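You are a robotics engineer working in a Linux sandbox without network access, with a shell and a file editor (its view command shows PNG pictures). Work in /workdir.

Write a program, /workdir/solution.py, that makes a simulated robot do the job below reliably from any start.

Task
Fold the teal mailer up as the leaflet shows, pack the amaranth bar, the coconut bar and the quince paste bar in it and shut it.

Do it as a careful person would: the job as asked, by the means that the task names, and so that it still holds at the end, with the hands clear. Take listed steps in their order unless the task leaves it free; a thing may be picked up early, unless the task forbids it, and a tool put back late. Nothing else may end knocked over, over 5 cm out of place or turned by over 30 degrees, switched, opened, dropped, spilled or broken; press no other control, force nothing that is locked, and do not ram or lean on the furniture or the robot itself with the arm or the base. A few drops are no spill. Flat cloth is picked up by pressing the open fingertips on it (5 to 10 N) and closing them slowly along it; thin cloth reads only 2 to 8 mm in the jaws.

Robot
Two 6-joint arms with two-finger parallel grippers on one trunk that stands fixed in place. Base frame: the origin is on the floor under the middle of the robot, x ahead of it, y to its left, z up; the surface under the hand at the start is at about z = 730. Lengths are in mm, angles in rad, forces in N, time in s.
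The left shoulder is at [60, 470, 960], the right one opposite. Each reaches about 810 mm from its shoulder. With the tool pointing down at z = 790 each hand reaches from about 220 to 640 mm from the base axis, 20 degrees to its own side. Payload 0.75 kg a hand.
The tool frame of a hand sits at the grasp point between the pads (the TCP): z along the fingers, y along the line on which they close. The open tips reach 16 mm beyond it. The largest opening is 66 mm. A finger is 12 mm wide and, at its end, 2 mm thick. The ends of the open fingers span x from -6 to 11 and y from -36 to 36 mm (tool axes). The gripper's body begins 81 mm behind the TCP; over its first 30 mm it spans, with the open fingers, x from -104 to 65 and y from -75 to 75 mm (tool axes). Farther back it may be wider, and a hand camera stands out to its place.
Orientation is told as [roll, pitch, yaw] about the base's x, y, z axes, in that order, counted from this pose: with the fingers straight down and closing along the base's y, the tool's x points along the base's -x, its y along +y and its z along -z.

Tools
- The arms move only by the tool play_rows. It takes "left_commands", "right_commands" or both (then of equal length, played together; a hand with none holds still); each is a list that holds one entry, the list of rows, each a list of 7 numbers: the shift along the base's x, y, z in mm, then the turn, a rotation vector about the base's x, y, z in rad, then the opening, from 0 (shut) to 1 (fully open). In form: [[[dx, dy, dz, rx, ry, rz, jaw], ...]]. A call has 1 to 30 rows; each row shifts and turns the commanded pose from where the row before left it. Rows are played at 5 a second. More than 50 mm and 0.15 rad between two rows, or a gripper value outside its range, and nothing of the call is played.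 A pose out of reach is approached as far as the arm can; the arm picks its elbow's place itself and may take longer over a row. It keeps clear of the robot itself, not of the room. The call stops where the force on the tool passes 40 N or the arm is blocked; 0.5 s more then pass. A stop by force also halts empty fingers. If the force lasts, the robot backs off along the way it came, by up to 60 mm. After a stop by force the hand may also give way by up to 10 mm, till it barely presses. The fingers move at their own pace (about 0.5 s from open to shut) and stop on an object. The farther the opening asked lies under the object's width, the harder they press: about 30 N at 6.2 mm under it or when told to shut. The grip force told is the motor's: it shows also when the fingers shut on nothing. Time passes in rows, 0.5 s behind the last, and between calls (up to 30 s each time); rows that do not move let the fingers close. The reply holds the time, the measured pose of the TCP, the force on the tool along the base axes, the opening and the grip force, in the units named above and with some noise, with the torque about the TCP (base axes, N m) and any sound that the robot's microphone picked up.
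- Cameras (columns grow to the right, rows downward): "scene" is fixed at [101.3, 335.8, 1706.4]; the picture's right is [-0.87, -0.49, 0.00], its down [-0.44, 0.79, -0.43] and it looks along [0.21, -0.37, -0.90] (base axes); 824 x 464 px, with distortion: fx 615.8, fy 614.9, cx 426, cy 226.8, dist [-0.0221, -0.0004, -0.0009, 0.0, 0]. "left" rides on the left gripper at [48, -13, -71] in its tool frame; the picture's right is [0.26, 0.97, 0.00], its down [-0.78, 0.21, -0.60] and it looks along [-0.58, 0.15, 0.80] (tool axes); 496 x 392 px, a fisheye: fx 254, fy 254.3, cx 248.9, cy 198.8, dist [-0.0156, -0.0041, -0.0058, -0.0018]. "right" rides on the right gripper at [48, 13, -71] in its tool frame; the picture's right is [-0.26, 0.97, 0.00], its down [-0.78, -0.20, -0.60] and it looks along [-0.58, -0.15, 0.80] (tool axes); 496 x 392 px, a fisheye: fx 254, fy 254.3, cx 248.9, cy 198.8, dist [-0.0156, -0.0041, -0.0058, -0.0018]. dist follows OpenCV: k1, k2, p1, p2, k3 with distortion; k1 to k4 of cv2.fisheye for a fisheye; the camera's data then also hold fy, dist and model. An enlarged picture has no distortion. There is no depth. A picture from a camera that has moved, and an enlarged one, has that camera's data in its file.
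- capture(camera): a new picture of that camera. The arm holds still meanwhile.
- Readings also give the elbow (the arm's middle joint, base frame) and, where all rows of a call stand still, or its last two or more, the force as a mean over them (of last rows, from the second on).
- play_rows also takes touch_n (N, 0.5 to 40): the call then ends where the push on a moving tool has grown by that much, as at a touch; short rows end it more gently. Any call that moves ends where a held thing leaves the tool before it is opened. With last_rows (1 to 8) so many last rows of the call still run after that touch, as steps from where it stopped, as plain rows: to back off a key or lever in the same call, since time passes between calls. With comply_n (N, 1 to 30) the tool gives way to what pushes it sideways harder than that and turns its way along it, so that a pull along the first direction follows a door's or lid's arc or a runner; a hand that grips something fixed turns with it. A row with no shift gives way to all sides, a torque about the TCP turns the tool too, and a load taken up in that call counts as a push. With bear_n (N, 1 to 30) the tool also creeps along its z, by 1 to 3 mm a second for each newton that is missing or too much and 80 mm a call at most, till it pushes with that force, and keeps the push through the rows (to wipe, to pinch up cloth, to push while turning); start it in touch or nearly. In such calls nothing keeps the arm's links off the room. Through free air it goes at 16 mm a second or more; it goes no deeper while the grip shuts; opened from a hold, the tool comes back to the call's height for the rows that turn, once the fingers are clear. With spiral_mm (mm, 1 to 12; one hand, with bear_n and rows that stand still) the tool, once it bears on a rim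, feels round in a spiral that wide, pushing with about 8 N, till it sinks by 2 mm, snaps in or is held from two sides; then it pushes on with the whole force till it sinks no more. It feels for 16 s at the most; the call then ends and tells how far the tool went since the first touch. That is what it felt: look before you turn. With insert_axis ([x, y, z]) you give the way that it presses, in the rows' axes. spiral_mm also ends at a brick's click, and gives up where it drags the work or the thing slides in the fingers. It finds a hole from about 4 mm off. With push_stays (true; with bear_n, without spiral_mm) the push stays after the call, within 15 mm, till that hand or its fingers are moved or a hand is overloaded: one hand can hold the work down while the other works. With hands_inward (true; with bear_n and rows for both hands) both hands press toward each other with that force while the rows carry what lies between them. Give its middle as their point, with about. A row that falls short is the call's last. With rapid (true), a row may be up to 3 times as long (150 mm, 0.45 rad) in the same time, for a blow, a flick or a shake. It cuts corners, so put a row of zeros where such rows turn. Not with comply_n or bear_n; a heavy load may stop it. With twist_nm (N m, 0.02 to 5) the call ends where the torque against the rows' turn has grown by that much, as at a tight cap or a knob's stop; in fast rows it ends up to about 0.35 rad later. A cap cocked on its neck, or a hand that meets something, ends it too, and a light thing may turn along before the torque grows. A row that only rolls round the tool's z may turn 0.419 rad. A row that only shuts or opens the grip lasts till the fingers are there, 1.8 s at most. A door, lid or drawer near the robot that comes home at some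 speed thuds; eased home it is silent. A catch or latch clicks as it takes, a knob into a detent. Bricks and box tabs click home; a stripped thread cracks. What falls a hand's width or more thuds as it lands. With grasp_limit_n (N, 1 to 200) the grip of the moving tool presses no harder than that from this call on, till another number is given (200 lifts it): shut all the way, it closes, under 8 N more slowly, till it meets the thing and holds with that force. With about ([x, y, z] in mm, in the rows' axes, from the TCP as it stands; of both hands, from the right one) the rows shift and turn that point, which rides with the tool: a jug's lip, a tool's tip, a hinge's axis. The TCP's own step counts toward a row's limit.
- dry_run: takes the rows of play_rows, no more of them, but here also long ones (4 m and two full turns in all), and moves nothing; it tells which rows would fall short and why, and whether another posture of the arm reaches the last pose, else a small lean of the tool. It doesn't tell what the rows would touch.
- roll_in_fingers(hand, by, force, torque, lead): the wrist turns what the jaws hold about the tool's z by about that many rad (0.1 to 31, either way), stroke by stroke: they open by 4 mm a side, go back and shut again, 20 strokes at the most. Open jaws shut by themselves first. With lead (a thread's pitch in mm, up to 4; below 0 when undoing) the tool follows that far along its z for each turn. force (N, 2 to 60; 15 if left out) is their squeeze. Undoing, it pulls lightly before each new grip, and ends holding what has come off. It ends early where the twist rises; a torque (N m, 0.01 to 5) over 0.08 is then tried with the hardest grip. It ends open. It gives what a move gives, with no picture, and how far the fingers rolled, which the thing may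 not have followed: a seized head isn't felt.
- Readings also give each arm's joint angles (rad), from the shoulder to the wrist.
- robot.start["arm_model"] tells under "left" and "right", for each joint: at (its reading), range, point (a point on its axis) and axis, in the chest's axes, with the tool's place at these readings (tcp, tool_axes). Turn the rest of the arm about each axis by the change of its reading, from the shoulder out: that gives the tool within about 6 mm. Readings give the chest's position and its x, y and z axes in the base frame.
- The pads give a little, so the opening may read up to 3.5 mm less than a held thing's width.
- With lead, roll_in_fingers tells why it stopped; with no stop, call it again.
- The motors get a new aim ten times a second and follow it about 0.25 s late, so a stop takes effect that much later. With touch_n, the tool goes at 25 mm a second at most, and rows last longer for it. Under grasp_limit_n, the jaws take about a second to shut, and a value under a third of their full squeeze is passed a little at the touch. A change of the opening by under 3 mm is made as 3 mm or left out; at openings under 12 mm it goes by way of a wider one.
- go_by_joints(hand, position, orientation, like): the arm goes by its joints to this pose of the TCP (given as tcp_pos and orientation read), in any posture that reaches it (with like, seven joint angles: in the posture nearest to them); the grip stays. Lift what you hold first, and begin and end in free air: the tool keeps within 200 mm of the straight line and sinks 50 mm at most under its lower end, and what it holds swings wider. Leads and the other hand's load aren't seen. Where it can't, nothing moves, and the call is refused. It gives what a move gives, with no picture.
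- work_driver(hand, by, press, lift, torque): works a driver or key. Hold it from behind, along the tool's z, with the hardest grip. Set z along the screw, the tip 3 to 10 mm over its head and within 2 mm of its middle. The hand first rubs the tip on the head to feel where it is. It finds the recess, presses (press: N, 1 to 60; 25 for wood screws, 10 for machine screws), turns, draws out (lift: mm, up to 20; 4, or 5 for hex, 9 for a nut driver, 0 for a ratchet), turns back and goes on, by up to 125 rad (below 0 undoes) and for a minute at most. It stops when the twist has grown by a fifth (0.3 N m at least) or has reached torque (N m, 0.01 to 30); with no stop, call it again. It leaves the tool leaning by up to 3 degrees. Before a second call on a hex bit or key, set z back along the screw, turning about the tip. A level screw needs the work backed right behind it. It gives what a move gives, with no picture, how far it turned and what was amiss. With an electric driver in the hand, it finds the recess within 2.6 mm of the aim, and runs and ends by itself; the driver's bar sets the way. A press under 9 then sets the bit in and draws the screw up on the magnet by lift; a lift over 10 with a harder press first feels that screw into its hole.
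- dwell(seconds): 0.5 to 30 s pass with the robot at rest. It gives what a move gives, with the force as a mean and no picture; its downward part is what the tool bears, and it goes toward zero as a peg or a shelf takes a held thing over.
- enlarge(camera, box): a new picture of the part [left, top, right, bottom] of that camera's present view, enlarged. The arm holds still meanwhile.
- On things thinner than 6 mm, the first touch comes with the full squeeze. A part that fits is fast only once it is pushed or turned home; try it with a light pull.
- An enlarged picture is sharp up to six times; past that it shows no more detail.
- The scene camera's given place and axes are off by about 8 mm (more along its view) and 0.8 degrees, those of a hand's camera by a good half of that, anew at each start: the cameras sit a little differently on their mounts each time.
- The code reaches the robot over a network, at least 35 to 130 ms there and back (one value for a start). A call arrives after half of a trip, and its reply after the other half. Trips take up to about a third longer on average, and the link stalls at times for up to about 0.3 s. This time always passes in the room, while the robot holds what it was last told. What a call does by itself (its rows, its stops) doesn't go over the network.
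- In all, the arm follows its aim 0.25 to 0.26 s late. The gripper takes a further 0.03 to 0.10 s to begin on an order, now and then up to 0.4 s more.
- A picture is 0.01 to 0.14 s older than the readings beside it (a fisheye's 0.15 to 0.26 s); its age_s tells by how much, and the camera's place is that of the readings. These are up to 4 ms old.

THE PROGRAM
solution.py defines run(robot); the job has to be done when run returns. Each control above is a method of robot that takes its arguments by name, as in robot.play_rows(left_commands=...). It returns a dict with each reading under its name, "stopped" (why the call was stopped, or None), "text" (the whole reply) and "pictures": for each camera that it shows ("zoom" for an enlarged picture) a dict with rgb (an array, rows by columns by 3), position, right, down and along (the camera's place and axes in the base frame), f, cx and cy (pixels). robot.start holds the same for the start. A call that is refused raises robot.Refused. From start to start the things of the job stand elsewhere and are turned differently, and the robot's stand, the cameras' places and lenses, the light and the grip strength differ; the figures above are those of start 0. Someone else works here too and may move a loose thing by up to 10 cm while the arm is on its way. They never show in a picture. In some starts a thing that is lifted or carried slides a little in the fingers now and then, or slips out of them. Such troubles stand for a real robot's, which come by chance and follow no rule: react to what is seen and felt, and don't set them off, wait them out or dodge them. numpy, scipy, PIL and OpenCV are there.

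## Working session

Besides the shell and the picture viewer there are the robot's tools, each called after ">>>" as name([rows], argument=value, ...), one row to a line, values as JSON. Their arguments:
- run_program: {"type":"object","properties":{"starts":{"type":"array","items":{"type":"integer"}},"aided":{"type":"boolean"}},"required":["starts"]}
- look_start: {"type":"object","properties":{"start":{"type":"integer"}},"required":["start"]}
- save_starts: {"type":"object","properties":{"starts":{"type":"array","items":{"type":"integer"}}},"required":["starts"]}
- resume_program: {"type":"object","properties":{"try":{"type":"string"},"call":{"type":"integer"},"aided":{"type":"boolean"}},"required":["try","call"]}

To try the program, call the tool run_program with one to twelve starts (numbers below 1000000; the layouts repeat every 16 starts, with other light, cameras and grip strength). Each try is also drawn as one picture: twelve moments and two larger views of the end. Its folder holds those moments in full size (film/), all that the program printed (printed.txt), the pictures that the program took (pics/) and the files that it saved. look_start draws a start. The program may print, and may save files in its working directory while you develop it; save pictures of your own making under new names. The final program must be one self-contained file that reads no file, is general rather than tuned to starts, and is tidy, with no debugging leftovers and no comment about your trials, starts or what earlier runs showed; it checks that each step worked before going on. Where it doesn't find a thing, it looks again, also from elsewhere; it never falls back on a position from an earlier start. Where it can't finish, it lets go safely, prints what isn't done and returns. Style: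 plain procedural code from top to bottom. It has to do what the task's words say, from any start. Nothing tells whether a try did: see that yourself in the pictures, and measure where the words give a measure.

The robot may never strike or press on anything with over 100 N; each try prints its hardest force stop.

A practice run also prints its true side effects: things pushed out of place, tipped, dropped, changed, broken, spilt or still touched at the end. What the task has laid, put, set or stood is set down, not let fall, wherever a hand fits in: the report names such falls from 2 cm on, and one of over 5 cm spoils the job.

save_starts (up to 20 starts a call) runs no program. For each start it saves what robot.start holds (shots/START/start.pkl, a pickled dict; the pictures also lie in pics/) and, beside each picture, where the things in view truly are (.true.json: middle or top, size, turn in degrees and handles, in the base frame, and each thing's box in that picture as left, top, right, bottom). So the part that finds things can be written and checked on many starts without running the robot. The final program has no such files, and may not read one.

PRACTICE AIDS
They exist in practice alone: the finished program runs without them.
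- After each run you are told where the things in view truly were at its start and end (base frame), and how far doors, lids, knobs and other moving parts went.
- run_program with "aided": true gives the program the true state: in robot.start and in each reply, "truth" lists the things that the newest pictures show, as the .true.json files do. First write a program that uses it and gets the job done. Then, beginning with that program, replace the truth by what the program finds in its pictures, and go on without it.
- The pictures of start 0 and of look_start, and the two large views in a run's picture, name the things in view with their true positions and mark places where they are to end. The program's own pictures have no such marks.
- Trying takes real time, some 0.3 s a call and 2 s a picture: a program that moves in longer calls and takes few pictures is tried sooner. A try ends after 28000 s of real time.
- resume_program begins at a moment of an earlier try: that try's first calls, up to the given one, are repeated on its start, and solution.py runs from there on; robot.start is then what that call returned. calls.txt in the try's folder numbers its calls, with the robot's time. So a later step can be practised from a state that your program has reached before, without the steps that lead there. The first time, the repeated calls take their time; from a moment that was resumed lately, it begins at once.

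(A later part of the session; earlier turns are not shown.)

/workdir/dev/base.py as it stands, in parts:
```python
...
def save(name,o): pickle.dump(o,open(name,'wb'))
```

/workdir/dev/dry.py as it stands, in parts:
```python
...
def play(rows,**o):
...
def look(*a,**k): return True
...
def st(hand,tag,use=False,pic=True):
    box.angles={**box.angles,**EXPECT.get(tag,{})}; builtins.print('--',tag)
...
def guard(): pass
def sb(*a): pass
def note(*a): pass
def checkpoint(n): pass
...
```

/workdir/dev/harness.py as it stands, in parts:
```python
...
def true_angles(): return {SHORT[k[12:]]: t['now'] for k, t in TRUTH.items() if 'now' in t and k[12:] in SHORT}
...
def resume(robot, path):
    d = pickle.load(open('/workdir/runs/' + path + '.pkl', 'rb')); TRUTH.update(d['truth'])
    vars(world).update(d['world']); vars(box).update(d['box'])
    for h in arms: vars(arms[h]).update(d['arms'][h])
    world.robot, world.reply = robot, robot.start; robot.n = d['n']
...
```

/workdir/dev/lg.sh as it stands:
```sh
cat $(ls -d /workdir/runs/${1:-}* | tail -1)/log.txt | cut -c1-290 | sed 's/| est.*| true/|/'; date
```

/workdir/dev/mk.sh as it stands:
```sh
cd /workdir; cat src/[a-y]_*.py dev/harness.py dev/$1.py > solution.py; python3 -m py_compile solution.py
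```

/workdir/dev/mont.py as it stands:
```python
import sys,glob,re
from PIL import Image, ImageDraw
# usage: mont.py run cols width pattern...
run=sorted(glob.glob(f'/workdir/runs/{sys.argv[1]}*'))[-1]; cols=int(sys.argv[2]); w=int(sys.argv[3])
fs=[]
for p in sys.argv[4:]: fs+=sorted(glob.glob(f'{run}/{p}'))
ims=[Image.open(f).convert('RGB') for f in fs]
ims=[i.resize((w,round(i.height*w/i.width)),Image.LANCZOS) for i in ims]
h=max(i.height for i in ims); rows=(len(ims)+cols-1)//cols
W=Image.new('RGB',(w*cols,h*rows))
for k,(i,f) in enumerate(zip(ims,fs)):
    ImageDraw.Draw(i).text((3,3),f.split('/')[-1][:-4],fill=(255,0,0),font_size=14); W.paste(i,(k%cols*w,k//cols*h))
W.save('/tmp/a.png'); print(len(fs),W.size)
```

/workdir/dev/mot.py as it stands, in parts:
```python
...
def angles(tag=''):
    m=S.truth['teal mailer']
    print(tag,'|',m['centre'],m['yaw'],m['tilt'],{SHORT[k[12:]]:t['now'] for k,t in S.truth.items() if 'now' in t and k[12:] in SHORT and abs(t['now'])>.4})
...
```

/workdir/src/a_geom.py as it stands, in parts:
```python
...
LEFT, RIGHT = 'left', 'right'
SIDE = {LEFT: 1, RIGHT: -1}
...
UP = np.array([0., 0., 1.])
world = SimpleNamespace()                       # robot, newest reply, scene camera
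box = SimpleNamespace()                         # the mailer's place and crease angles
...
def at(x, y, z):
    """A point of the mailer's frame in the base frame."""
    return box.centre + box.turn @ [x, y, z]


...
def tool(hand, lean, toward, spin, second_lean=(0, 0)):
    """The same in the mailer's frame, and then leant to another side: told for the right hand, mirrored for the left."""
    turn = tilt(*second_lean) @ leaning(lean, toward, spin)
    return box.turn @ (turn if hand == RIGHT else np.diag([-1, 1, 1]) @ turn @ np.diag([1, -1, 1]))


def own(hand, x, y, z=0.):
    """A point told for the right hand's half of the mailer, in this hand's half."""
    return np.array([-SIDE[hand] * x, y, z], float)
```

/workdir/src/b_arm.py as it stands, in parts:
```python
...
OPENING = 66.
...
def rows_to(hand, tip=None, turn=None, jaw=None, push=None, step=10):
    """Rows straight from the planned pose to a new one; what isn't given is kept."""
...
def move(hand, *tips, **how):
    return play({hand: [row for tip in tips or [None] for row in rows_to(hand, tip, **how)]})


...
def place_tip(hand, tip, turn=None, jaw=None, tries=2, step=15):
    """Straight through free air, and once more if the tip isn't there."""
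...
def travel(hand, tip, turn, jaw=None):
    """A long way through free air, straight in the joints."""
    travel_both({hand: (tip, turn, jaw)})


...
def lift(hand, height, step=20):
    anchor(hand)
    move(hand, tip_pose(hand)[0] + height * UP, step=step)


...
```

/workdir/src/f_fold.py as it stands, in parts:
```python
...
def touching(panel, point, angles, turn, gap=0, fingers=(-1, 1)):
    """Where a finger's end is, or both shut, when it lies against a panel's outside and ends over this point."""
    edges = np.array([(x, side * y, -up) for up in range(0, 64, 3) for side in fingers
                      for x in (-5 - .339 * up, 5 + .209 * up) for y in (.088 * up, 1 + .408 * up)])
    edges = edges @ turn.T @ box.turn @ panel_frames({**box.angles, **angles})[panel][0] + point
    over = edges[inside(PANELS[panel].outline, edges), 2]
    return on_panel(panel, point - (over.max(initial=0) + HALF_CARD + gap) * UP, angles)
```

>>> resume_program(try="041_start15", call=261, aided=true)

```text
start 15: the program ran to its end; ended at 545 s after 15 calls; force stops 0; side effects: gift box is still touched; gift box left side is still touched; gift box left inner is still touched; picture: runs/042_start15/film.png
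truly, at the start (base frame, mm): teal mailer middle [295.0, -44.0, 731.0], turned -120.0 degrees; amaranth bar middle [446.0, 205.0, 738.0], turned -85.0 degrees; teal mailer inside top [299.0, -46.0, 733.0], turned -120.0 degrees; coconut bar middle [249.0, 225.0, 738.0], turned -98.0 degrees; quince paste bar middle [563.0, 185.0, 738.0], turned 134.0 degrees; teal mailer front wall middle [225.0, -5.0, 731.0], turned to 0.0 degrees (shut 90.0, open 0.0); teal mailer back wall middle [366.0, -85.0, 731.0], turned to -0.0 degrees (shut 90.0, open 0.0); teal mailer left outer wall middle [351.0, 54.0, 731.0], turned to -0.0 degrees (shut 90.0, open 0.0); teal mailer left inner wall middle [383.0, 110.0, 731.0], turned to -0.0 degrees (shut 90.0, open 0.0); teal mailer left front ear middle [277.0, 84.0, 731.0], turned to -0.0 degrees (shut 90.0, open 0.0); teal mailer right outer wall middle [239.0, -143.0, 731.0], turned to -0.0 degrees (shut 90.0, open 0.0); teal mailer left back ear middle [415.0, 5.0, 731.0], turned to 0.0 degrees (shut 90.0, open 0.0); teal mailer right front ear middle [175.0, -94.0, 731.0], turned to -0.0 degrees (shut 90.0, open 0.0); teal mailer left wall top middle [368.0, 82.0, 731.0], turned to -0.0 degrees (shut 90.0, open 0.0); teal mailer right back ear middle [314.0, -173.0, 731.0], turned to 0.0 degrees (shut 90.0, open 0.0); teal mailer right wall top middle [223.0, -171.0, 731.0], turned to -0.0 degrees (shut 90.0, open 0.0)
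truly, at the end (base frame, mm): teal mailer middle [370.0, -43.0, 732.0], turned -90.0 degrees; amaranth bar middle [446.0, 205.0, 738.0], turned -85.0 degrees; teal mailer inside top [374.0, -43.0, 733.0], turned -90.0 degrees; coconut bar middle [249.0, 225.0, 738.0], turned -98.0 degrees; quince paste bar middle [563.0, 185.0, 738.0], turned 134.0 degrees; teal mailer left inner wall middle [371.0, 23.0, 770.0], turned to 105.3 degrees (shut 90.0, open 0.0); teal mailer left outer wall middle [371.0, 41.0, 762.0], turned to 88.4 degrees (shut 90.0, open 0.0); teal mailer left wall top middle [371.0, 39.0, 794.0], turned to 49.1 degrees (shut 90.0, open 0.0); teal mailer right front ear middle [336.0, -131.0, 762.0], turned to 69.7 degrees (shut 90.0, open 0.0); teal mailer left back ear middle [403.0, 37.0, 763.0], turned to 89.3 degrees (shut 90.0, open 0.0); teal mailer front wall middle [315.0, -43.0, 761.0], turned to 82.1 degrees (shut 90.0, open 0.0); teal mailer right back ear middle [403.0, -124.0, 762.0], turned to 87.4 degrees (shut 90.0, open 0.0); teal mailer right outer wall middle [370.0, -156.0, 732.0], turned to 0.7 degrees (shut 90.0, open 0.0); teal mailer back wall middle [425.0, -44.0, 761.0], turned to 82.9 degrees (shut 90.0, open 0.0); teal mailer right wall top middle [370.0, -189.0, 732.0], turned to -0.0 degrees (shut 90.0, open 0.0); teal mailer left lid wing middle [428.0, 50.0, 841.0], turned to 0.1 degrees (shut 90.0, open 0.0)
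truly, parts that move: teal mailer front wall turns from 90 (shut) to 0 (open) degrees: 0 at the start, 0 to 82.5 on the way, 82.1 at the end; teal mailer back wall turns from 90 (shut) to 0 (open) degrees: -0 at the start, -0 to 84.8 on the way, 82.9 at the end; teal mailer left outer wall turns from 90 (shut) to 0 (open) degrees: -0 at the start, -0 to 92.5 on the way, 88.4 at the end; teal mailer left inner wall turns from 90 (shut) to 0 (open) degrees: -0 at the start, -0 to 126.3 on the way, 105.3 at the end; teal mailer left front ear turns from 90 (shut) to 0 (open) degrees: -0 at the start, -0 to 109.4 on the way, 89.1 at the end; teal mailer right outer wall turns from 90 (shut) to 0 (open) degrees: -0 at the start, -0 to 0.7 on the way, 0.7 at the end; teal mailer left back ear turns from 90 (shut) to 0 (open) degrees: 0 at the start, 0 to 121 on the way, 89.3 at the end; teal mailer right front ear turns from 90 (shut) to 0 (open) degrees: -0 at the start, -0 to 78.2 on the way, 69.7 at the end
```

```bash
cd /workdir; sh dev/lg.sh | grep -v '^ *$'; python3 dev/mont.py 042 4 480 'pics/*left.png'
```

```text
down 10 {'outer': 90.4, 'top': 59.1, 'inner': 120.4} [370.0, -47.0] -90.0 grip 15.7
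      toe [-78.5 -24.4  22.7] tip [-78.7 -19.7  23.5] plan [-78.4 -22.4  20. ] F [5.2 3.9 9.3] w 8.1
down 18 {'outer': 90.4, 'top': 60.2, 'inner': 119.3} [370.0, -47.0] -90.0 grip 16.6
      toe [-78.8 -24.6  22.5] tip [-78.9 -20.   23.3] plan [-78.4 -22.4  20. ] F [ 9.1  7.2 16.4] w 8.1
down 26 {'outer': 90.4, 'top': 61.1, 'inner': 118.5} [369.0, -46.0] -90.0 grip 16.2
      toe [-79.4 -25.1  22.1] tip [-79.5 -20.5  22.9] plan [-78.4 -22.4  20. ] F [10.4  7.7 19.1] w 8.5
deeper {'outer': 90.4, 'top': 61.4, 'inner': 118.2} [369.0, -46.0] -90.0 grip 17.2
      toe [-79.3 -25.2  19.3] tip [-79.4 -20.5  20.1] plan [-76.7 -19.   17.1] F [-9.6 -6.7 22. ] w 8.9
waited {'outer': 90.4, 'top': 62.1, 'inner': 117.6} [370.0, -46.0] -90.0 grip 16.1
      toe [-79.4 -25.   17.7] tip [-79.6 -20.4  18.5] plan [-76.7 -19.   17.1] F [-8.  -4.4 21.9] w 8.5
open 0.25 {'outer': 90.4, 'top': 53.0, 'inner': 114.4} [371.0, -45.0] -90.0 grip 2.2
      toe [-76.8 -23.1  23.5] tip [-76.9 -18.5  24.3] plan [-79.6 -20.4  18.5] F [3.8 4.5 0.5] w 17.0
open 0.4 {'outer': 88.4, 'top': 49.1, 'inner': 105.3} [370.0, -43.0] -90.0 grip 0.6
      toe [-75.  -23.5  26.3] tip [-75.1 -18.9  27.1] plan [-79.6 -20.4  18.5] F [ 3.8  1.1 -3.5] w 26.3
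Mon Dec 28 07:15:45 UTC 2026
7 (1920, 758)
```

```bash
cd /workdir; cat > dev/f12.py <<'EOF'
def shot(hand, tag):
    time.sleep(.2); world.robot.capture(camera=hand); a = true_angles()
    note(tag, {k[5:]: round(a[k], 1) for k in (hand + ' outer', hand + ' top', hand + ' inner', hand + ' front ear', hand + ' back ear')}, TRUTH['teal mailer']['centre'][:2], TRUTH['teal mailer']['yaw'], 'grip', world.reply.get(hand + '_gripper_force')); st(hand, '', pic=False)
def rolled(hand, outer, roll):
    return {hand + ' outer': outer, hand + ' top': .4 * roll, hand + ' inner': .6 * roll}
def roll(hand):
    inner, y, s = hand + ' inner', -16, SIDE[hand]
    spot = own(hand, 187, y); o0 = box.angles[hand + ' outer']; r0 = box.angles[hand + ' top'] + box.angles[inner]
    def pose(outer, r, gap=0, jaw=.75):
        turn = tool(hand, 20, 0, 90, (10, -90))
        return touching(inner, spot, rolled(hand, outer, r), turn, gap, (s,)) - s * turn[:, 1] * jaw * OPENING / 2, turn, jaw
    def astride(width, z, lean):
        turn = tool(hand, lean, 0, 90, (10, -90))
        return at(*own(hand, 86 - width / 2 * np.cos(np.radians(lean)), y, z - width / 2 * np.sin(np.radians(lean)))), turn, width / OPENING
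    tip, turn, jaw = pose(o0, r0, 12)
    travel(hand, tip + 45 * UP + 12 * box.turn @ own(hand, 1, 0), turn, jaw); look(hand)
    place_tip(hand, *pose(o0, r0, 12), tries=1)
    play({hand: [row for p in [((o0 + 88) / 2, r0 + 5), (86, r0 + 15), (87, 68), (87, 92)] for row in rows_to(hand, *pose(*p), step=7)]}, grasp_limit_n=20); shot(hand, 'landed')
    for tag, part in (('closed', [(36, 60, 20, 2), (22, 58, 20, 5)]), ('plunge 1', [(21, 48, 14, 7)]), ('plunge 2', [(19, 36, 6, 6)]), ('plunge 3', [(15, 24, 0, 5)])):
        play({hand: [row for *p, f in part for row in rows_to(hand, *astride(*p), push=-f * UP, step=4)]}); shot(hand, tag)
    play({hand: rows_to(hand, at(*own(hand, 80, y, 19)), jaw=.1, step=3) + rows_to(hand, jaw=0) * 5}); shot(hand, 'pinched')
    checkpoint('c9')
    move(hand, push=-22 * UP); shot(hand, 'down')
    move(hand, push=0 * UP)
    play({hand: rows_to(hand, jaw=.4) * 4}); shot(hand, 'open')
def body(robot):
    resume(robot, '041_start15/c8')
    roll(LEFT)
EOF
sh dev/mk.sh f12;  python3 dev/dry.py "{}" | grep -v '^--'
```

```text
l  5 body (7, 'rail/left inner') fing (2, 'left inner') hand 27 low 99 plat 32 q2 0.71 q3 1.46 q5 0.68 q4 0.1 q6 2.1
l  4 body (2, 'rail/left inner') fing (4, 'left front ear') hand 14 low 99 plat 31 q2 0.78 q3 1.36 q5 0.85 q4 0.1 q6 2.0
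l  3 body (-3, 'rail/left inner') fing (-2, 'left front ear') hand 14 low 99 plat 31 q2 0.79 q3 1.37 q5 0.93 q4 0.1 q6 2.0
l  5 body (-3, 'rail/left inner') fing (-2, 'left front ear') hand 14 low 99 plat 31 q2 0.79 q3 1.37 q5 0.93 q4 0.1 q6 2.0
l  6 body (-3, 'rail/left inner') fing (-2, 'left front ear') hand 14 low 99 plat 31 q2 0.79 q3 1.37 q5 0.93 q4 0.1 q6 2.0
l  1 body (-3, 'rail/left inner') fing (3, 'left outer') hand 14 low 99 plat 31 q2 0.79 q3 1.37 q5 0.93 q4 0.1 q6 2.0
```

>>> resume_program(try="041_start15", call=245, aided=true)

```text
start 15: the program ran to its end; ended at 536 s after 20 calls; force stops 0; side effects: gift box is still touched; gift box left inner is still touched; picture: runs/043_start15/film.png
truly, at the start (base frame, mm): teal mailer middle [295.0, -44.0, 731.0], turned -120.0 degrees; amaranth bar middle [446.0, 205.0, 738.0], turned -85.0 degrees; teal mailer inside top [299.0, -46.0, 733.0], turned -120.0 degrees; coconut bar middle [249.0, 225.0, 738.0], turned -98.0 degrees; quince paste bar middle [563.0, 185.0, 738.0], turned 134.0 degrees; teal mailer front wall middle [225.0, -5.0, 731.0], turned to 0.0 degrees (shut 90.0, open 0.0); teal mailer back wall middle [366.0, -85.0, 731.0], turned to -0.0 degrees (shut 90.0, open 0.0); teal mailer left outer wall middle [351.0, 54.0, 731.0], turned to -0.0 degrees (shut 90.0, open 0.0); teal mailer left inner wall middle [383.0, 110.0, 731.0], turned to -0.0 degrees (shut 90.0, open 0.0); teal mailer left front ear middle [277.0, 84.0, 731.0], turned to -0.0 degrees (shut 90.0, open 0.0); teal mailer right outer wall middle [239.0, -143.0, 731.0], turned to -0.0 degrees (shut 90.0, open 0.0); teal mailer left back ear middle [415.0, 5.0, 731.0], turned to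 0.0 degrees (shut 90.0, open 0.0); teal mailer right front ear middle [175.0, -94.0, 731.0], turned to -0.0 degrees (shut 90.0, open 0.0); teal mailer left wall top middle [368.0, 82.0, 731.0], turned to -0.0 degrees (shut 90.0, open 0.0); teal mailer right back ear middle [314.0, -173.0, 731.0], turned to 0.0 degrees (shut 90.0, open 0.0); teal mailer right wall top middle [223.0, -171.0, 731.0], turned to -0.0 degrees (shut 90.0, open 0.0)
truly, at the end (base frame, mm): teal mailer middle [368.0, -47.0, 731.0], turned -89.0 degrees; amaranth bar middle [446.0, 205.0, 738.0], turned -85.0 degrees; teal mailer inside top [372.0, -47.0, 733.0], turned -89.0 degrees; coconut bar middle [249.0, 225.0, 738.0], turned -98.0 degrees; quince paste bar middle [563.0, 185.0, 738.0], turned 134.0 degrees; teal mailer left inner wall middle [367.0, 20.0, 769.0], turned to 108.6 degrees (shut 90.0, open 0.0); teal mailer left front ear middle [334.0, 32.0, 762.0], turned to 89.2 degrees (shut 90.0, open 0.0); teal mailer left outer wall middle [367.0, 36.0, 761.0], turned to 88.7 degrees (shut 90.0, open 0.0); teal mailer left wall top middle [367.0, 35.0, 793.0], turned to 48.3 degrees (shut 90.0, open 0.0); teal mailer right front ear middle [335.0, -132.0, 762.0], turned to 78.2 degrees (shut 90.0, open 0.0); teal mailer left back ear middle [398.0, 33.0, 762.0], turned to 89.5 degrees (shut 90.0, open 0.0); teal mailer front wall middle [312.0, -48.0, 760.0], turned to 82.4 degrees (shut 90.0, open 0.0); teal mailer right back ear middle [400.0, -128.0, 762.0], turned to 87.5 degrees (shut 90.0, open 0.0); teal mailer right outer wall middle [369.0, -160.0, 732.0], turned to 0.6 degrees (shut 90.0, open 0.0); teal mailer back wall middle [422.0, -47.0, 761.0], turned to 84.4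 degrees (shut 90.0, open 0.0); teal mailer left lid wing middle [421.0, 47.0, 840.0], turned to 0.1 degrees (shut 90.0, open 0.0)
truly, parts that move: teal mailer front wall turns from 90 (shut) to 0 (open) degrees: 0 at the start, 0 to 82.5 on the way, 82.4 at the end; teal mailer back wall turns from 90 (shut) to 0 (open) degrees: -0 at the start, -0 to 84.8 on the way, 84.4 at the end; teal mailer left outer wall turns from 90 (shut) to 0 (open) degrees: -0 at the start, -0 to 90.6 on the way, 88.7 at the end; teal mailer left inner wall turns from 90 (shut) to 0 (open) degrees: -0 at the start, -0 to 128.3 on the way, 108.6 at the end; teal mailer left front ear turns from 90 (shut) to 0 (open) degrees: -0 at the start, -0 to 91.6 on the way, 89.2 at the end; teal mailer right outer wall turns from 90 (shut) to 0 (open) degrees: -0 at the start, -0 to 0.6 on the way, 0.6 at the end; teal mailer left back ear turns from 90 (shut) to 0 (open) degrees: 0 at the start, 0 to 92.6 on the way, 89.5 at the end; teal mailer right front ear turns from 90 (shut) to 0 (open) degrees: -0 at the start, -0 to 78.2 on the way, 78.2 at the end
```

```bash
cd /workdir; sh dev/lg.sh | grep -v '^ *$'; python3 dev/mont.py 043 5 390 'pics/*left.png'
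```

```text
look left 149 [0.4 0.3 0.5] moved [ 0.5 -1.6 -1.2] offset [0.  0.  1.6]
landed {'outer': 90.6, 'top': 33.2, 'inner': 48.5, 'front ear': 91.6, 'back ear': 92.5} [367.0, -47.0] -89.0 grip 0.1
      toe [-88.7 -14.3  54.1] tip [-65.  -11.1  63.4] plan [-68.1 -14.5  59.4] F [-6.  -3.2  3.7] w 48.8
closed {'outer': 85.4, 'top': 35.2, 'inner': 90.5, 'front ear': 89.4, 'back ear': 92.5} [367.0, -47.0] -89.0 grip 1.6
      toe [-89.3 -19.   48.3] tip [-78.5 -15.   53. ] plan [-75.7 -16.   54.2] F [5.1 3.8 1.4] w 21.8
plunge 1 {'outer': 88.6, 'top': 33.3, 'inner': 116.7, 'front ear': 89.2, 'back ear': 89.7} [367.0, -47.0] -89.0 grip 1.2
      toe [-87.5 -20.4  39.1] tip [-76.8 -16.3  42.6] plan [-75.8 -16.   45.5] F [-4.  -2.7  5.3] w 19.6
plunge 2 {'outer': 90.3, 'top': 32.1, 'inner': 128.3, 'front ear': 89.8, 'back ear': 89.8} [367.0, -47.0] -89.0 grip 0.5
      toe [-86.3 -21.9  30.2] tip [-76.7 -17.4  32. ] plan [-76.6 -16.   35. ] F [-3.5 -2.6  3.6] w 19.2
plunge 3 {'outer': 90.4, 'top': 41.1, 'inner': 126.3, 'front ear': 89.9, 'back ear': 90.0} [367.0, -47.0] -89.0 grip 5.4
      toe [-77. -21.  26.] tip [-77.  -16.4  26.8] plan [-78.5 -16.   24. ] F [-7.1 -4.7  9.1] w 16.3
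pinched {'outer': 90.4, 'top': 59.3, 'inner': 120.3, 'front ear': 89.9, 'back ear': 89.9} [367.0, -47.0] -89.0 grip 22.0
      toe [-80.4 -21.   18.1] tip [-80.4 -16.4  18.9] plan [-80. -16.  19.] F [ 3.6 -0.  12.5] w 8.1
CHECKPOINT c9 after call 260 clock 530.2
down {'outer': 90.4, 'top': 60.9, 'inner': 118.8, 'front ear': 89.9, 'back ear': 89.9} [367.0, -47.0] -89.0 grip 22.1
      toe [-80.5 -20.9  17.8] tip [-80.5 -16.3  18.6] plan [-80. -16.  19.] F [15.6  9.1 23.2] w 8.1
open {'outer': 88.7, 'top': 48.4, 'inner': 108.6, 'front ear': 89.2, 'back ear': 89.5} [368.0, -47.0] -89.0 grip 1.1
      toe [-74.3 -16.6  23.6] tip [-74.3 -12.   24.4] plan [-80. -16.  19.] F [-0.2 -0.9 -1.9] w 26.3
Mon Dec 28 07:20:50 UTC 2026
9 (1950, 616)
```

```bash
cd /workdir; python3 - <<'EOF'
s=open('dev/f12.py').read()
a=s.index('def roll(hand)'); b=s.index("    play({hand: rows_to(hand, at(*own(hand, 80, y, 19))")
s=s[:a]+'''def roll(hand):
    inner, y, s = hand + ' inner', -16, SIDE[hand]
    spot = own(hand, 172, y); o0 = box.angles[hand + ' outer']; r0 = box.angles[hand + ' top'] + box.angles[inner]
    def pose(outer, r, gap=0, jaw=.42):
        turn = tool(hand, 20, 0, 90, (10, -90))
        return touching(inner, spot, rolled(hand, outer, r), turn, gap, (s,)) - s * turn[:, 1] * jaw * OPENING / 2, turn, jaw
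    def astride(x, z, width, lean):
        turn = tool(hand, lean, 0, 90, (10, -90))
        return at(*own(hand, x, y, z)) - s * turn[:, 1] * width / 2, turn, width / OPENING
    tip, turn, jaw = pose(o0, r0, 12)
    travel(hand, tip + 45 * UP + 22 * box.turn @ own(hand, 1, 0), turn, jaw); look(hand)
    place_tip(hand, *pose(o0, r0, 12), tries=1)
    play({hand: [row for p in [((o0 + 88) / 2, r0 + 5), (86, r0 + 12)] for row in rows_to(hand, *pose(*p), step=7)]}, grasp_limit_n=20); shot(hand, 'landed')
    for tag, part in (('near', [(71, 72, 28, 20, 5)]), ('plunge 0', [(70, 61, 28, 20, 9)]), ('plunge 1', [(70, 49, 24, 14, 9)]), ('plunge 2', [(70, 36, 19, 6, 7)]), ('plunge 3', [(72, 24, 15, 0, 5)])):
        play({hand: [row for *p, f in part for row in rows_to(hand, *astride(*p), push=-f * UP, step=4)]}); shot(hand, tag)
'''+s[b:]
open('dev/f12.py','w').write(s)
EOF
sh dev/mk.sh f12;  python3 dev/dry.py "{}" | grep -v '^--' | head -3
```

```text
l  5 body (7, 'rail/left inner') fing (-3, 'left inner') hand 29 low 99 plat 32 q2 0.70 q3 1.48 q5 0.67 q4 0.1 q6 2.1
l  4 body (2, 'rail/left inner') fing (6, 'left front ear') hand 15 low 99 plat 31 q2 0.78 q3 1.37 q5 0.84 q4 0.1 q6 2.0
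l  3 body (-3, 'rail/left inner') fing (-2, 'left front ear') hand 14 low 99 plat 31 q2 0.79 q3 1.37 q5 0.93 q4 0.1 q6 2.0
```

>>> resume_program(try="041_start15", call=245, aided=true)

```text
start 15: the program ran to its end; ended at 538 s after 22 calls; force stops 0; side effects: gift box is still touched; gift box left side is still touched; gift box left inner is still touched; picture: runs/044_start15/film.png
truly, at the start (base frame, mm): teal mailer middle [295.0, -44.0, 731.0], turned -120.0 degrees; amaranth bar middle [446.0, 205.0, 738.0], turned -85.0 degrees; teal mailer inside top [299.0, -46.0, 733.0], turned -120.0 degrees; coconut bar middle [249.0, 225.0, 738.0], turned -98.0 degrees; quince paste bar middle [563.0, 185.0, 738.0], turned 134.0 degrees; teal mailer front wall middle [225.0, -5.0, 731.0], turned to 0.0 degrees (shut 90.0, open 0.0); teal mailer back wall middle [366.0, -85.0, 731.0], turned to -0.0 degrees (shut 90.0, open 0.0); teal mailer left outer wall middle [351.0, 54.0, 731.0], turned to -0.0 degrees (shut 90.0, open 0.0); teal mailer left inner wall middle [383.0, 110.0, 731.0], turned to -0.0 degrees (shut 90.0, open 0.0); teal mailer left front ear middle [277.0, 84.0, 731.0], turned to -0.0 degrees (shut 90.0, open 0.0); teal mailer right outer wall middle [239.0, -143.0, 731.0], turned to -0.0 degrees (shut 90.0, open 0.0); teal mailer left back ear middle [415.0, 5.0, 731.0], turned to 0.0 degrees (shut 90.0, open 0.0); teal mailer right front ear middle [175.0, -94.0, 731.0], turned to -0.0 degrees (shut 90.0, open 0.0); teal mailer left wall top middle [368.0, 82.0, 731.0], turned to -0.0 degrees (shut 90.0, open 0.0); teal mailer right back ear middle [314.0, -173.0, 731.0], turned to 0.0 degrees (shut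 90.0, open 0.0); teal mailer right wall top middle [223.0, -171.0, 731.0], turned to -0.0 degrees (shut 90.0, open 0.0)
truly, at the end (base frame, mm): teal mailer middle [368.0, -48.0, 731.0], turned -90.0 degrees; amaranth bar middle [446.0, 205.0, 738.0], turned -85.0 degrees; teal mailer inside top [372.0, -48.0, 733.0], turned -90.0 degrees; coconut bar middle [249.0, 225.0, 738.0], turned -98.0 degrees; quince paste bar middle [563.0, 185.0, 738.0], turned 134.0 degrees; teal mailer left front ear middle [335.0, 32.0, 762.0], turned to 89.1 degrees (shut 90.0, open 0.0); teal mailer left inner wall middle [368.0, 16.0, 768.0], turned to 72.2 degrees (shut 90.0, open 0.0); teal mailer left wall top middle [367.0, 34.0, 791.0], turned to 78.3 degrees (shut 90.0, open 0.0); teal mailer left outer wall middle [367.0, 37.0, 761.0], turned to 88.0 degrees (shut 90.0, open 0.0); teal mailer right front ear middle [336.0, -132.0, 762.0], turned to 78.2 degrees (shut 90.0, open 0.0); teal mailer left back ear middle [399.0, 33.0, 762.0], turned to 89.2 degrees (shut 90.0, open 0.0); teal mailer front wall middle [313.0, -48.0, 760.0], turned to 83.5 degrees (shut 90.0, open 0.0); teal mailer right back ear middle [400.0, -128.0, 762.0], turned to 87.5 degrees (shut 90.0, open 0.0); teal mailer right outer wall middle [369.0, -161.0, 732.0], turned to 0.0 degrees (shut 90.0, open 0.0); teal mailer back wall middle [422.0, -47.0, 761.0], turned to 84.6 degrees (shut 90.0, open 0.0); teal mailer left lid wing middle [422.0, 46.0, 840.0], turned to 0.1 degrees (shut 90.0, open 0.0)
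truly, parts that move: teal mailer front wall turns from 90 (shut) to 0 (open) degrees: 0 at the start, 0 to 84.4 on the way, 83.5 at the end; teal mailer back wall turns from 90 (shut) to 0 (open) degrees: -0 at the start, -0 to 84.7 on the way, 84.6 at the end; teal mailer left outer wall turns from 90 (shut) to 0 (open) degrees: -0 at the start, -0 to 90.4 on the way, 88 at the end; teal mailer left inner wall turns from 90 (shut) to 0 (open) degrees: -0 at the start, -0 to 85.7 on the way, 72.2 at the end; teal mailer left front ear turns from 90 (shut) to 0 (open) degrees: -0 at the start, -0 to 91.8 on the way, 89.1 at the end; teal mailer right outer wall turns from 90 (shut) to 0 (open) degrees: -0 at the start, -0 to -0 on the way, 0 at the end; teal mailer left back ear turns from 90 (shut) to 0 (open) degrees: 0 at the start, 0 to 92.5 on the way, 89.2 at the end; teal mailer right front ear turns from 90 (shut) to 0 (open) degrees: -0 at the start, -0 to 78.2 on the way, 78.2 at the end
```

```bash
cd /workdir; sh dev/lg.sh | grep -v '^ *$'; python3 dev/mont.py 044 5 390 'pics/*left.png'
```

```text
look left 121 [0.5 0.5 0.6] moved [ 0.1 -1.6 -1. ] offset [0.  0.  1.6]
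landed {'outer': 90.4, 'top': 10.1, 'inner': 22.3, 'front ear': 90.0, 'back ear': 92.5} [368.0, -47.0] -89.0 grip 0.1
      toe [-100.6  -18.    75.1] tip [-87.1 -14.2  80.8] plan [-86.9 -15.2  80.4] F [-5.7 -3.   1.2] w 27.8
near {'outer': 90.4, 'top': 23.8, 'inner': 41.4, 'front ear': 90.2, 'back ear': 92.5} [367.0, -47.0] -89.0 grip 1.8
      toe [-99.9 -20.3  60.6] tip [-86.3 -16.5  66.3] plan [-84.2 -15.2  67.3] F [0.3 0.6 9.7] w 28.5
plunge 0 {'outer': 85.1, 'top': 75.9, 'inner': 40.6, 'front ear': 91.8, 'back ear': 92.5} [367.0, -47.0] -89.0 grip 2.1
      toe [-100.8  -20.2   48.8] tip [-87.2 -16.5  54.5] plan [-83.2 -15.2  56.3] F [-1.2  1.1 14.2] w 28.9
plunge 1 {'outer': 88.7, 'top': 93.8, 'inner': 60.6, 'front ear': 89.4, 'back ear': 89.3} [367.0, -47.0] -89.0 grip 1.6
      toe [-93.9 -22.   38.3] tip [-81.7 -17.8  42.1] plan [-81.6 -15.5  46.1] F [-0.9 -1.3  6.1] w 24.1
plunge 2 {'outer': 89.0, 'top': 93.6, 'inner': 68.4, 'front ear': 89.3, 'back ear': 89.3} [367.0, -47.0] -89.0 grip 1.6
      toe [-87.9 -23.3  31.1] tip [-78.2 -18.9  32.9] plan [-79.4 -15.8  35. ] F [-1.6 -2.4  4.8] w 19.2
plunge 3 {'outer': 90.2, 'top': 89.5, 'inner': 72.6, 'front ear': 89.8, 'back ear': 89.7} [367.0, -47.0] -89.0 grip 12.1
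      toe [-76.2 -23.4  30.6] tip [-76.2 -18.7  31.5] plan [-79.5 -16.   24. ] F [-10.1  -9.   15.6] w 17.8
pinched {'outer': 90.4, 'top': 88.1, 'inner': 74.3, 'front ear': 90.0, 'back ear': 90.0} [367.0, -47.0] -89.0 grip 18.2
      toe [-75.9 -22.6  29.8] tip [-75.9 -18.   30.6] plan [-80. -16.  19.] F [-1.7 -4.1 26.9] w 17.8
CHECKPOINT c9 after call 262 clock 530.9
down {'outer': 89.0, 'top': 91.3, 'inner': 71.8, 'front ear': 89.3, 'back ear': 89.4} [367.0, -47.0] -89.0 grip 19.0
      toe [-76.7 -22.5  27.7] tip [-76.7 -17.8  28.5] plan [-80. -16.  19.] F [ 6.9  4.9 31.9] w 18.1
open {'outer': 88.0, 'top': 78.3, 'inner': 72.2, 'front ear': 89.1, 'back ear': 89.2} [368.0, -48.0] -90.0 grip 1.9
      toe [-73.2 -19.6  30.7] tip [-73.2 -15.   31.6] plan [-80. -16.  19.] F [-2.1 -1.1  0.1] w 26.6
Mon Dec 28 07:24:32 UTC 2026
10 (1950, 616)
```

```bash
cd /workdir; cp dev/f12.py dev/f13.py; python3 - <<'EOF'
s=open('dev/f13.py').read()
a=s.index('def body')
s=s[:a]+'''def body(robot):
    resume(robot, '044_start15/c9'); hand = LEFT; y = -16
    play({hand: rows_to(hand, jaw=.45, push=0 * UP) + rows_to(hand) * 2}); shot(hand, 'opened')
    move(hand, at(*own(hand, 71, y, 16)), step=4); shot(hand, 'low')
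    play({hand: rows_to(hand, at(*own(hand, 76, y, 17)), jaw=.25, step=2) + rows_to(hand, at(*own(hand, 80, y, 19)), jaw=0, step=2) + rows_to(hand) * 4}); shot(hand, 'pinched')
    move(hand, push=4 * UP); shot(hand, 'up')
    move(hand, push=-8 * UP); shot(hand, 'down 8')
    move(hand, push=-18 * UP); shot(hand, 'down 18')
    move(hand, push=0 * UP)
    play({hand: rows_to(hand, jaw=.4) * 4}); shot(hand, 'open'); checkpoint('c10')
'''
open('dev/f13.py','w').write(s)
EOF
sh dev/mk.sh f13
```

```text
(no output)
```

>>> resume_program(try="044_start15", call=262, aided=true)

```text
start 15: the program ran to its end; ended at 545 s after 15 calls; force stops 1, the hardest at 40 N; side effects: none; picture: runs/045_start15/film.png
truly, at the start (base frame, mm): teal mailer middle [295.0, -44.0, 731.0], turned -120.0 degrees; amaranth bar middle [446.0, 205.0, 738.0], turned -85.0 degrees; teal mailer inside top [299.0, -46.0, 733.0], turned -120.0 degrees; coconut bar middle [249.0, 225.0, 738.0], turned -98.0 degrees; quince paste bar middle [563.0, 185.0, 738.0], turned 134.0 degrees; teal mailer front wall middle [225.0, -5.0, 731.0], turned to 0.0 degrees (shut 90.0, open 0.0); teal mailer back wall middle [366.0, -85.0, 731.0], turned to -0.0 degrees (shut 90.0, open 0.0); teal mailer left outer wall middle [351.0, 54.0, 731.0], turned to -0.0 degrees (shut 90.0, open 0.0); teal mailer left inner wall middle [383.0, 110.0, 731.0], turned to -0.0 degrees (shut 90.0, open 0.0); teal mailer left front ear middle [277.0, 84.0, 731.0], turned to -0.0 degrees (shut 90.0, open 0.0); teal mailer right outer wall middle [239.0, -143.0, 731.0], turned to -0.0 degrees (shut 90.0, open 0.0); teal mailer left back ear middle [415.0, 5.0, 731.0], turned to 0.0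 degrees (shut 90.0, open 0.0); teal mailer right front ear middle [175.0, -94.0, 731.0], turned to -0.0 degrees (shut 90.0, open 0.0); teal mailer left wall top middle [368.0, 82.0, 731.0], turned to -0.0 degrees (shut 90.0, open 0.0); teal mailer right back ear middle [314.0, -173.0, 731.0], turned to 0.0 degrees (shut 90.0, open 0.0); teal mailer right wall top middle [223.0, -171.0, 731.0], turned to -0.0 degrees (shut 90.0, open 0.0)
truly, at the end (base frame, mm): teal mailer middle [368.0, -48.0, 731.0], turned -89.0 degrees; amaranth bar middle [446.0, 205.0, 738.0], turned -85.0 degrees; teal mailer inside top [372.0, -47.0, 733.0], turned -89.0 degrees; coconut bar middle [249.0, 225.0, 738.0], turned -98.0 degrees; quince paste bar middle [563.0, 185.0, 738.0], turned 134.0 degrees; teal mailer left front ear middle [334.0, 32.0, 762.0], turned to 89.5 degrees (shut 90.0, open 0.0); teal mailer left inner wall middle [367.0, 29.0, 764.0], turned to 108.6 degrees (shut 90.0, open 0.0); teal mailer left outer wall middle [367.0, 36.0, 761.0], turned to 89.8 degrees (shut 90.0, open 0.0); teal mailer left wall top middle [367.0, 33.0, 792.0], turned to 69.7 degrees (shut 90.0, open 0.0); teal mailer right front ear middle [336.0, -133.0, 762.0], turned to 78.2 degrees (shut 90.0, open 0.0); teal mailer left back ear middle [399.0, 33.0, 762.0], turned to 89.5 degrees (shut 90.0, open 0.0); teal mailer front wall middle [313.0, -48.0, 760.0], turned to 82.9 degrees (shut 90.0, open 0.0); teal mailer right back ear middle [401.0, -128.0, 762.0], turned to 87.4 degrees (shut 90.0, open 0.0); teal mailer right outer wall middle [370.0, -160.0, 732.0], turned to 0.7 degrees (shut 90.0, open 0.0); teal mailer back wall middle [422.0, -47.0, 761.0], turned to 84.4 degrees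 (shut 90.0, open 0.0); teal mailer left lid wing middle [421.0, 47.0, 840.0], turned to 0.1 degrees (shut 90.0, open 0.0)
truly, parts that move: teal mailer front wall turns from 90 (shut) to 0 (open) degrees: 0 at the start, 0 to 84.4 on the way, 82.9 at the end; teal mailer back wall turns from 90 (shut) to 0 (open) degrees: -0 at the start, -0 to 84.7 on the way, 84.4 at the end; teal mailer left outer wall turns from 90 (shut) to 0 (open) degrees: -0 at the start, -0 to 90.4 on the way, 89.8 at the end; teal mailer left inner wall turns from 90 (shut) to 0 (open) degrees: -0 at the start, -0 to 109.8 on the way, 108.6 at the end; teal mailer left front ear turns from 90 (shut) to 0 (open) degrees: -0 at the start, -0 to 91.9 on the way, 89.5 at the end; teal mailer right outer wall turns from 90 (shut) to 0 (open) degrees: -0 at the start, -0 to 0.9 on the way, 0.7 at the end; teal mailer left back ear turns from 90 (shut) to 0 (open) degrees: 0 at the start, 0 to 92.5 on the way, 89.5 at the end; teal mailer right front ear turns from 90 (shut) to 0 (open) degrees: -0 at the start, -0 to 78.2 on the way, 78.2 at the end
```

```bash
cd /workdir; sh dev/lg.sh | grep -v '^ *$'; python3 dev/mont.py 045 4 480 'pics/*left.png'
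```

```text
opened {'outer': 88.3, 'top': 86.4, 'inner': 61.6, 'front ear': 89.1, 'back ear': 89.2} [367.0, -47.0] -89.0 grip 0.2
      toe [-72.  -20.2  28.6] tip [-72.  -15.6  29.5] plan [-80. -16.  19.] F [-0.4 -1.1 -0.9] w 30.0
low {'outer': 90.2, 'top': 89.0, 'inner': 65.3, 'front ear': 91.9, 'back ear': 90.1} [367.0, -47.0] -89.0 grip 2.0
      toe [-70.6 -19.9  16.7] tip [-70.6 -15.2  17.5] plan [-71. -16.  16.] F [-8.8 -3.5  3.6] w 30.0
pinched {'outer': 89.9, 'top': 70.9, 'inner': 109.2, 'front ear': 89.5, 'back ear': 89.5} [367.0, -47.0] -89.0 grip 20.6
      toe [-80.9 -19.6  17.4] tip [-80.9 -15.   18.2] plan [-80. -16.  19.] F [ 9.8  4.8 -6.6] w 8.5
up {'outer': 89.9, 'top': 70.3, 'inner': 109.8, 'front ear': 89.5, 'back ear': 89.5} [368.0, -47.0] -89.0 grip 20.6
      toe [-80.9 -19.4  19.6] tip [-80.9 -14.7  20.4] plan [-80. -16.  19.] F [ -7.2  -5.6 -12. ] w 8.5
down 8 {'outer': 89.9, 'top': 70.7, 'inner': 109.4, 'front ear': 89.5, 'back ear': 89.5} [367.0, -47.0] -89.0 grip 20.6
      toe [-80.9 -19.6  17.4] tip [-80.9 -14.9  18.2] plan [-80. -16.  19.] F [ 9.6  6.5 14.1] w 8.5
down 18 {'outer': 89.8, 'top': 73.8, 'inner': 106.4, 'front ear': 89.5, 'back ear': 89.5} [367.0, -47.0] -89.0 grip 20.9
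      toe [-81.1 -19.5  17. ] tip [-81.1 -14.9  17.8] plan [-80. -16.  19.] F [13.7  8.6 21. ] w 8.5
  TEXT 276 stopped in row 1 (right hand): the force on the tool passed its limit at 40 N (the readings are from after the stop); the commanded pose is now the measured one
CUT []
open {'outer': 89.8, 'top': 69.6, 'inner': 108.6, 'front ear': 89.5, 'back ear': 89.5} [368.0, -48.0] -89.0 grip 0.0
      toe [-78.6 -17.6  20.1] tip [-78.6 -13.   20.9] plan [-78.6 -13.   20.9] F [ 2.4  1.7 -0.1] w 26.3
CHECKPOINT c10 after call 277 clock 544.9
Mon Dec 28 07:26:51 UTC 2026
8 (1920, 758)
```

```bash
cd /workdir; python3 - <<'EOF'
s=open('dev/f13.py').read()
a=s.index('def body')
s=s[:a]+'''def body(robot):
    resume(robot, '045_start15/c10'); hand = LEFT; y = -8
    box.angles.update({'left outer': 90, 'left top': 70, 'left inner': 109})
    move(RIGHT, push=-10 * UP)
    move(hand, at(*own(hand, 84, -18, 80)), step=12); shot(hand, 'out')
    turn = tool(hand, 12, 0, 20, (14, -90))
    travel(hand, at(*own(hand, 130, -30, 110)), tool(hand, 25, 0, 60, (14, -90)), 0)
    travel(hand, at(*own(hand, 95, y, 85)), turn, 0); look(hand); shot(hand, 'over')
    place_tip(hand, at(*own(hand, 77, y, 70)))
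    move(hand, at(*own(hand, 77, y, 62.5)), step=3); shot(hand, 'on')
    for f in (8, 14, 20, 26):
        move(hand, push=-f * UP); shot(hand, f'down {f}')
    note(world.reply['text'], list(world.reply))
    move(hand, push=0 * UP); lift(hand, 25); shot(hand, 'off'); checkpoint('c11')
'''
open('dev/f13.py','w').write(s)
EOF
sed -i 's/def sb(\*a): pass/def sb(*a): pass\ndef shot(h,tag): st(h,tag)/' dev/dry.py
sh dev/mk.sh f13; python3 dev/dry.py "{}" | grep -v '^--'
```

```text
r  4 body (-1, 'rail/right wing') fing (1, 'floor') hand 12 low 58 plat 86 q2 0.63 q3 1.85 q5 0.30 q4 0.6 q6 2.2
```

>>> resume_program(try="045_start15", call=277, aided=true)

```text
start 15: the program ran to its end; ended at 566 s after 22 calls; force stops 1, the hardest at 40 N; side effects: gift box flap is still touched; picture: runs/046_start15/film.png
truly, at the start (base frame, mm): teal mailer middle [295.0, -44.0, 731.0], turned -120.0 degrees; amaranth bar middle [446.0, 205.0, 738.0], turned -85.0 degrees; teal mailer inside top [299.0, -46.0, 733.0], turned -120.0 degrees; coconut bar middle [249.0, 225.0, 738.0], turned -98.0 degrees; quince paste bar middle [563.0, 185.0, 738.0], turned 134.0 degrees; teal mailer front wall middle [225.0, -5.0, 731.0], turned to 0.0 degrees (shut 90.0, open 0.0); teal mailer back wall middle [366.0, -85.0, 731.0], turned to -0.0 degrees (shut 90.0, open 0.0); teal mailer left outer wall middle [351.0, 54.0, 731.0], turned to -0.0 degrees (shut 90.0, open 0.0); teal mailer left inner wall middle [383.0, 110.0, 731.0], turned to -0.0 degrees (shut 90.0, open 0.0); teal mailer left front ear middle [277.0, 84.0, 731.0], turned to -0.0 degrees (shut 90.0, open 0.0); teal mailer right outer wall middle [239.0, -143.0, 731.0], turned to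 -0.0 degrees (shut 90.0, open 0.0); teal mailer left back ear middle [415.0, 5.0, 731.0], turned to 0.0 degrees (shut 90.0, open 0.0); teal mailer right front ear middle [175.0, -94.0, 731.0], turned to -0.0 degrees (shut 90.0, open 0.0); teal mailer left wall top middle [368.0, 82.0, 731.0], turned to -0.0 degrees (shut 90.0, open 0.0); teal mailer right back ear middle [314.0, -173.0, 731.0], turned to 0.0 degrees (shut 90.0, open 0.0); teal mailer right wall top middle [223.0, -171.0, 731.0], turned to -0.0 degrees (shut 90.0, open 0.0)
truly, at the end (base frame, mm): teal mailer middle [373.0, -47.0, 731.0], turned -85.0 degrees; amaranth bar middle [446.0, 205.0, 738.0], turned -85.0 degrees; teal mailer inside top [377.0, -47.0, 733.0], turned -85.0 degrees; coconut bar middle [249.0, 225.0, 738.0], turned -98.0 degrees; quince paste bar middle [563.0, 185.0, 738.0], turned 134.0 degrees; teal mailer front wall middle [318.0, -52.0, 760.0], turned to 82.9 degrees (shut 90.0, open 0.0); teal mailer left wall top middle [367.0, 33.0, 792.0], turned to 70.3 degrees (shut 90.0, open 0.0); teal mailer back wall middle [428.0, -43.0, 761.0], turned to 84.0 degrees (shut 90.0, open 0.0); teal mailer left lid wing middle [422.0, 50.0, 840.0], turned to 0.1 degrees (shut 90.0, open 0.0); teal mailer right front ear middle [347.0, -134.0, 762.0], turned to 78.2 degrees (shut 90.0, open 0.0); teal mailer right back ear middle [412.0, -125.0, 762.0], turned to 87.4 degrees (shut 90.0, open 0.0); teal mailer left inner wall middle [367.0, 28.0, 764.0], turned to 106.4 degrees (shut 90.0, open 0.0); teal mailer left outer wall middle [366.0, 36.0, 761.0], turned to 89.6 degrees (shut 90.0, open 0.0); teal mailer tuck flap middle [403.0, -45.0, 886.0], turned to 96.4 degrees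 (shut 90.0, open 0.0); teal mailer left front ear middle [334.0, 30.0, 762.0], turned to 89.4 degrees (shut 90.0, open 0.0); teal mailer lid middle [430.0, -43.0, 840.0], turned to 7.2 degrees (shut 90.0, open 0.0)
truly, parts that move: teal mailer front wall turns from 90 (shut) to 0 (open) degrees: 0 at the start, 0 to 83.7 on the way, 82.9 at the end; teal mailer back wall turns from 90 (shut) to 0 (open) degrees: -0 at the start, -0 to 84.7 on the way, 84 at the end; teal mailer left outer wall turns from 90 (shut) to 0 (open) degrees: -0 at the start, -0 to 90.4 on the way, 89.6 at the end; teal mailer left inner wall turns from 90 (shut) to 0 (open) degrees: -0 at the start, -0 to 109.8 on the way, 106.4 at the end; teal mailer left front ear turns from 90 (shut) to 0 (open) degrees: -0 at the start, -0 to 91.9 on the way, 89.4 at the end; teal mailer right outer wall turns from 90 (shut) to 0 (open) degrees: -0 at the start, -0 to 0.9 on the way, 0 at the end; teal mailer left back ear turns from 90 (shut) to 0 (open) degrees: 0 at the start, 0 to 90.1 on the way, 89.4 at the end; teal mailer right front ear turns from 90 (shut) to 0 (open) degrees: -0 at the start, -0 to 78.2 on the way, 78.2 at the end
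```

```bash
cd /workdir; sh dev/lg.sh | grep -v '^ *$'; python3 dev/mont.py 046 5 390 'pics/*left.png'
```

```text
out {'outer': 89.8, 'top': 69.8, 'inner': 108.1, 'front ear': 89.4, 'back ear': 89.5} [373.0, -49.0] -86.0 grip 0.0
      toe [-79.  -20.   88.9] tip [-79.  -15.4  89.7] plan [-84. -18.  80.] F [ 0.3  0.5 -2.1] w 26.3
look left 54 [0.6 0.6 0.4] moved [-1.1  0.1 -0.6] offset [0.  0.  0.7]
over {'outer': 89.7, 'top': 69.8, 'inner': 107.6, 'front ear': 89.4, 'back ear': 89.4} [373.0, -49.0] -86.0 grip 23.8
      toe [-95.7  -4.6  92.7] tip [-92.1  -6.2  93.2] plan [-92.1  -6.2  93.2] F [-4.6 -3.7  1. ] w 0.0
on {'outer': 89.7, 'top': 69.8, 'inner': 107.2, 'front ear': 89.4, 'back ear': 89.4} [373.0, -49.0] -86.0 grip 23.0
      toe [-81.4  -7.5  63.3] tip [-77.8  -9.   63.7] plan [-77.   -8.   62.5] F [1.9 0.9 1.7] w 0.0
down 8 {'outer': 89.6, 'top': 71.0, 'inner': 106.0, 'front ear': 89.4, 'back ear': 89.4} [373.0, -49.0] -86.0 grip 22.9
      toe [-83.9  -7.8  61.1] tip [-80.3  -9.3  61.6] plan [-77.   -8.   62.5] F [ 1.2  0.7 14.2] w 0.0
down 14 {'outer': 89.6, 'top': 71.2, 'inner': 105.7, 'front ear': 89.4, 'back ear': 89.4} [373.0, -49.0] -86.0 grip 23.6
      toe [-84.3  -7.8  61.1] tip [-80.6  -9.3  61.5] plan [-77.   -8.   62.5] F [ 6.9  3.6 18.6] w 0.0
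down 20 {'outer': 89.5, 'top': 71.4, 'inner': 105.4, 'front ear': 89.4, 'back ear': 89.4} [373.0, -49.0] -86.0 grip 23.7
      toe [-85.4  -7.8  61.1] tip [-81.8  -9.3  61.5] plan [-77.   -8.   62.5] F [ 5.3  3.1 25.5] w 0.0
down 26 {'outer': 89.5, 'top': 71.6, 'inner': 105.2, 'front ear': 89.4, 'back ear': 89.4} [373.0, -49.0] -86.0 grip 23.8
      toe [-87.4  -7.9  61. ] tip [-83.8  -9.4  61.5] plan [-77.   -8.   62.5] F [ 6.6  5.3 32.1] w 0.0
clock: 562.5
left_tcp_pos: [356.1, 42.0, 809.0]
left_orientation: [0.236, -0.121, -1.86]
left_ft_force: [5.6, -6.3, 32.1]
left_wrist_torque: [0.02, -0.16, -0.15]
left_width: 0.0
left_gripper_force: 23.8
left_joint angles: [0.99, 0.614, 0.0, 1.555, -0.093, 0.717, -0.796]
left_elbow: [181.9, 285.0, 1171.0]
right_tcp_pos: [371.3, -66.0, 777.0]
right_orientation: [0.074, 0.499, -1.812]
right_ft_force: [1.6, 0.5, -2.0]
right_wrist_torque: [-0.05, 0.07, 0.02]
right_width: 0.0
right_gripper_force: 0.0
right_joint angles: [0.855, 0.593, 0.0, 1.819, 0.565, 0.29, 2.176]
right_elbow: [203.0, -306.0, 1174.9]
left joints allow a turn about the tool's z of: [2.269, -3.84]
chest position: [-0.4, -0.0, 960.0]
chest axes: [[1.0, 0.0, 0.0004], [0.0, 1.0, 0.0001], [-0.0004, -0.0001, 1.0]]
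stops so far: 1, the hardest at 40 N ['stopped', 'text', 'clock', 'left_tcp_pos', 'left_orientation', 'left_ft_force', 'left_wrist_torque', 'left_width', 'left_gripper_force', 'left_joint angles', 'left_elbow', 'right_tcp_pos', 'right_orientation', 'right_ft_force', 'right_wrist_torque', '
off {'outer': 89.6, 'top': 70.3, 'inner': 106.4, 'front ear': 89.4, 'back ear': 89.4} [373.0, -47.0] -85.0 grip 23.3
      toe [-75.5  -1.2  98.5] tip [-71.9  -2.7  98.9] plan [-74.4  -3.8  95.8] F [ 0.5 -0.8 -3.7] w 0.0
CHECKPOINT c11 after call 299 clock 566.0
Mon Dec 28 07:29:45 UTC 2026
10 (1950, 616)
```

```bash
cd /workdir; python3 dev/mont.py 046 3 640 'pics/*left.png'; ls runs/046_start15/pics/*left.png | head -20; python3 - <<'EOF'
from PIL import Image
im=Image.open('/tmp/a.png'); im.crop((0,0,1920,1012)).save('/tmp/a.png')
EOF
```

```text
10 (1920, 2024)
runs/046_start15/pics/331_left.png
runs/046_start15/pics/334_left.png
runs/046_start15/pics/337_left.png
runs/046_start15/pics/338_left.png
runs/046_start15/pics/342_left.png
runs/046_start15/pics/344_left.png
runs/046_start15/pics/347_left.png
runs/046_start15/pics/349_left.png
runs/046_start15/pics/351_left.png
runs/046_start15/pics/354_left.png
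```

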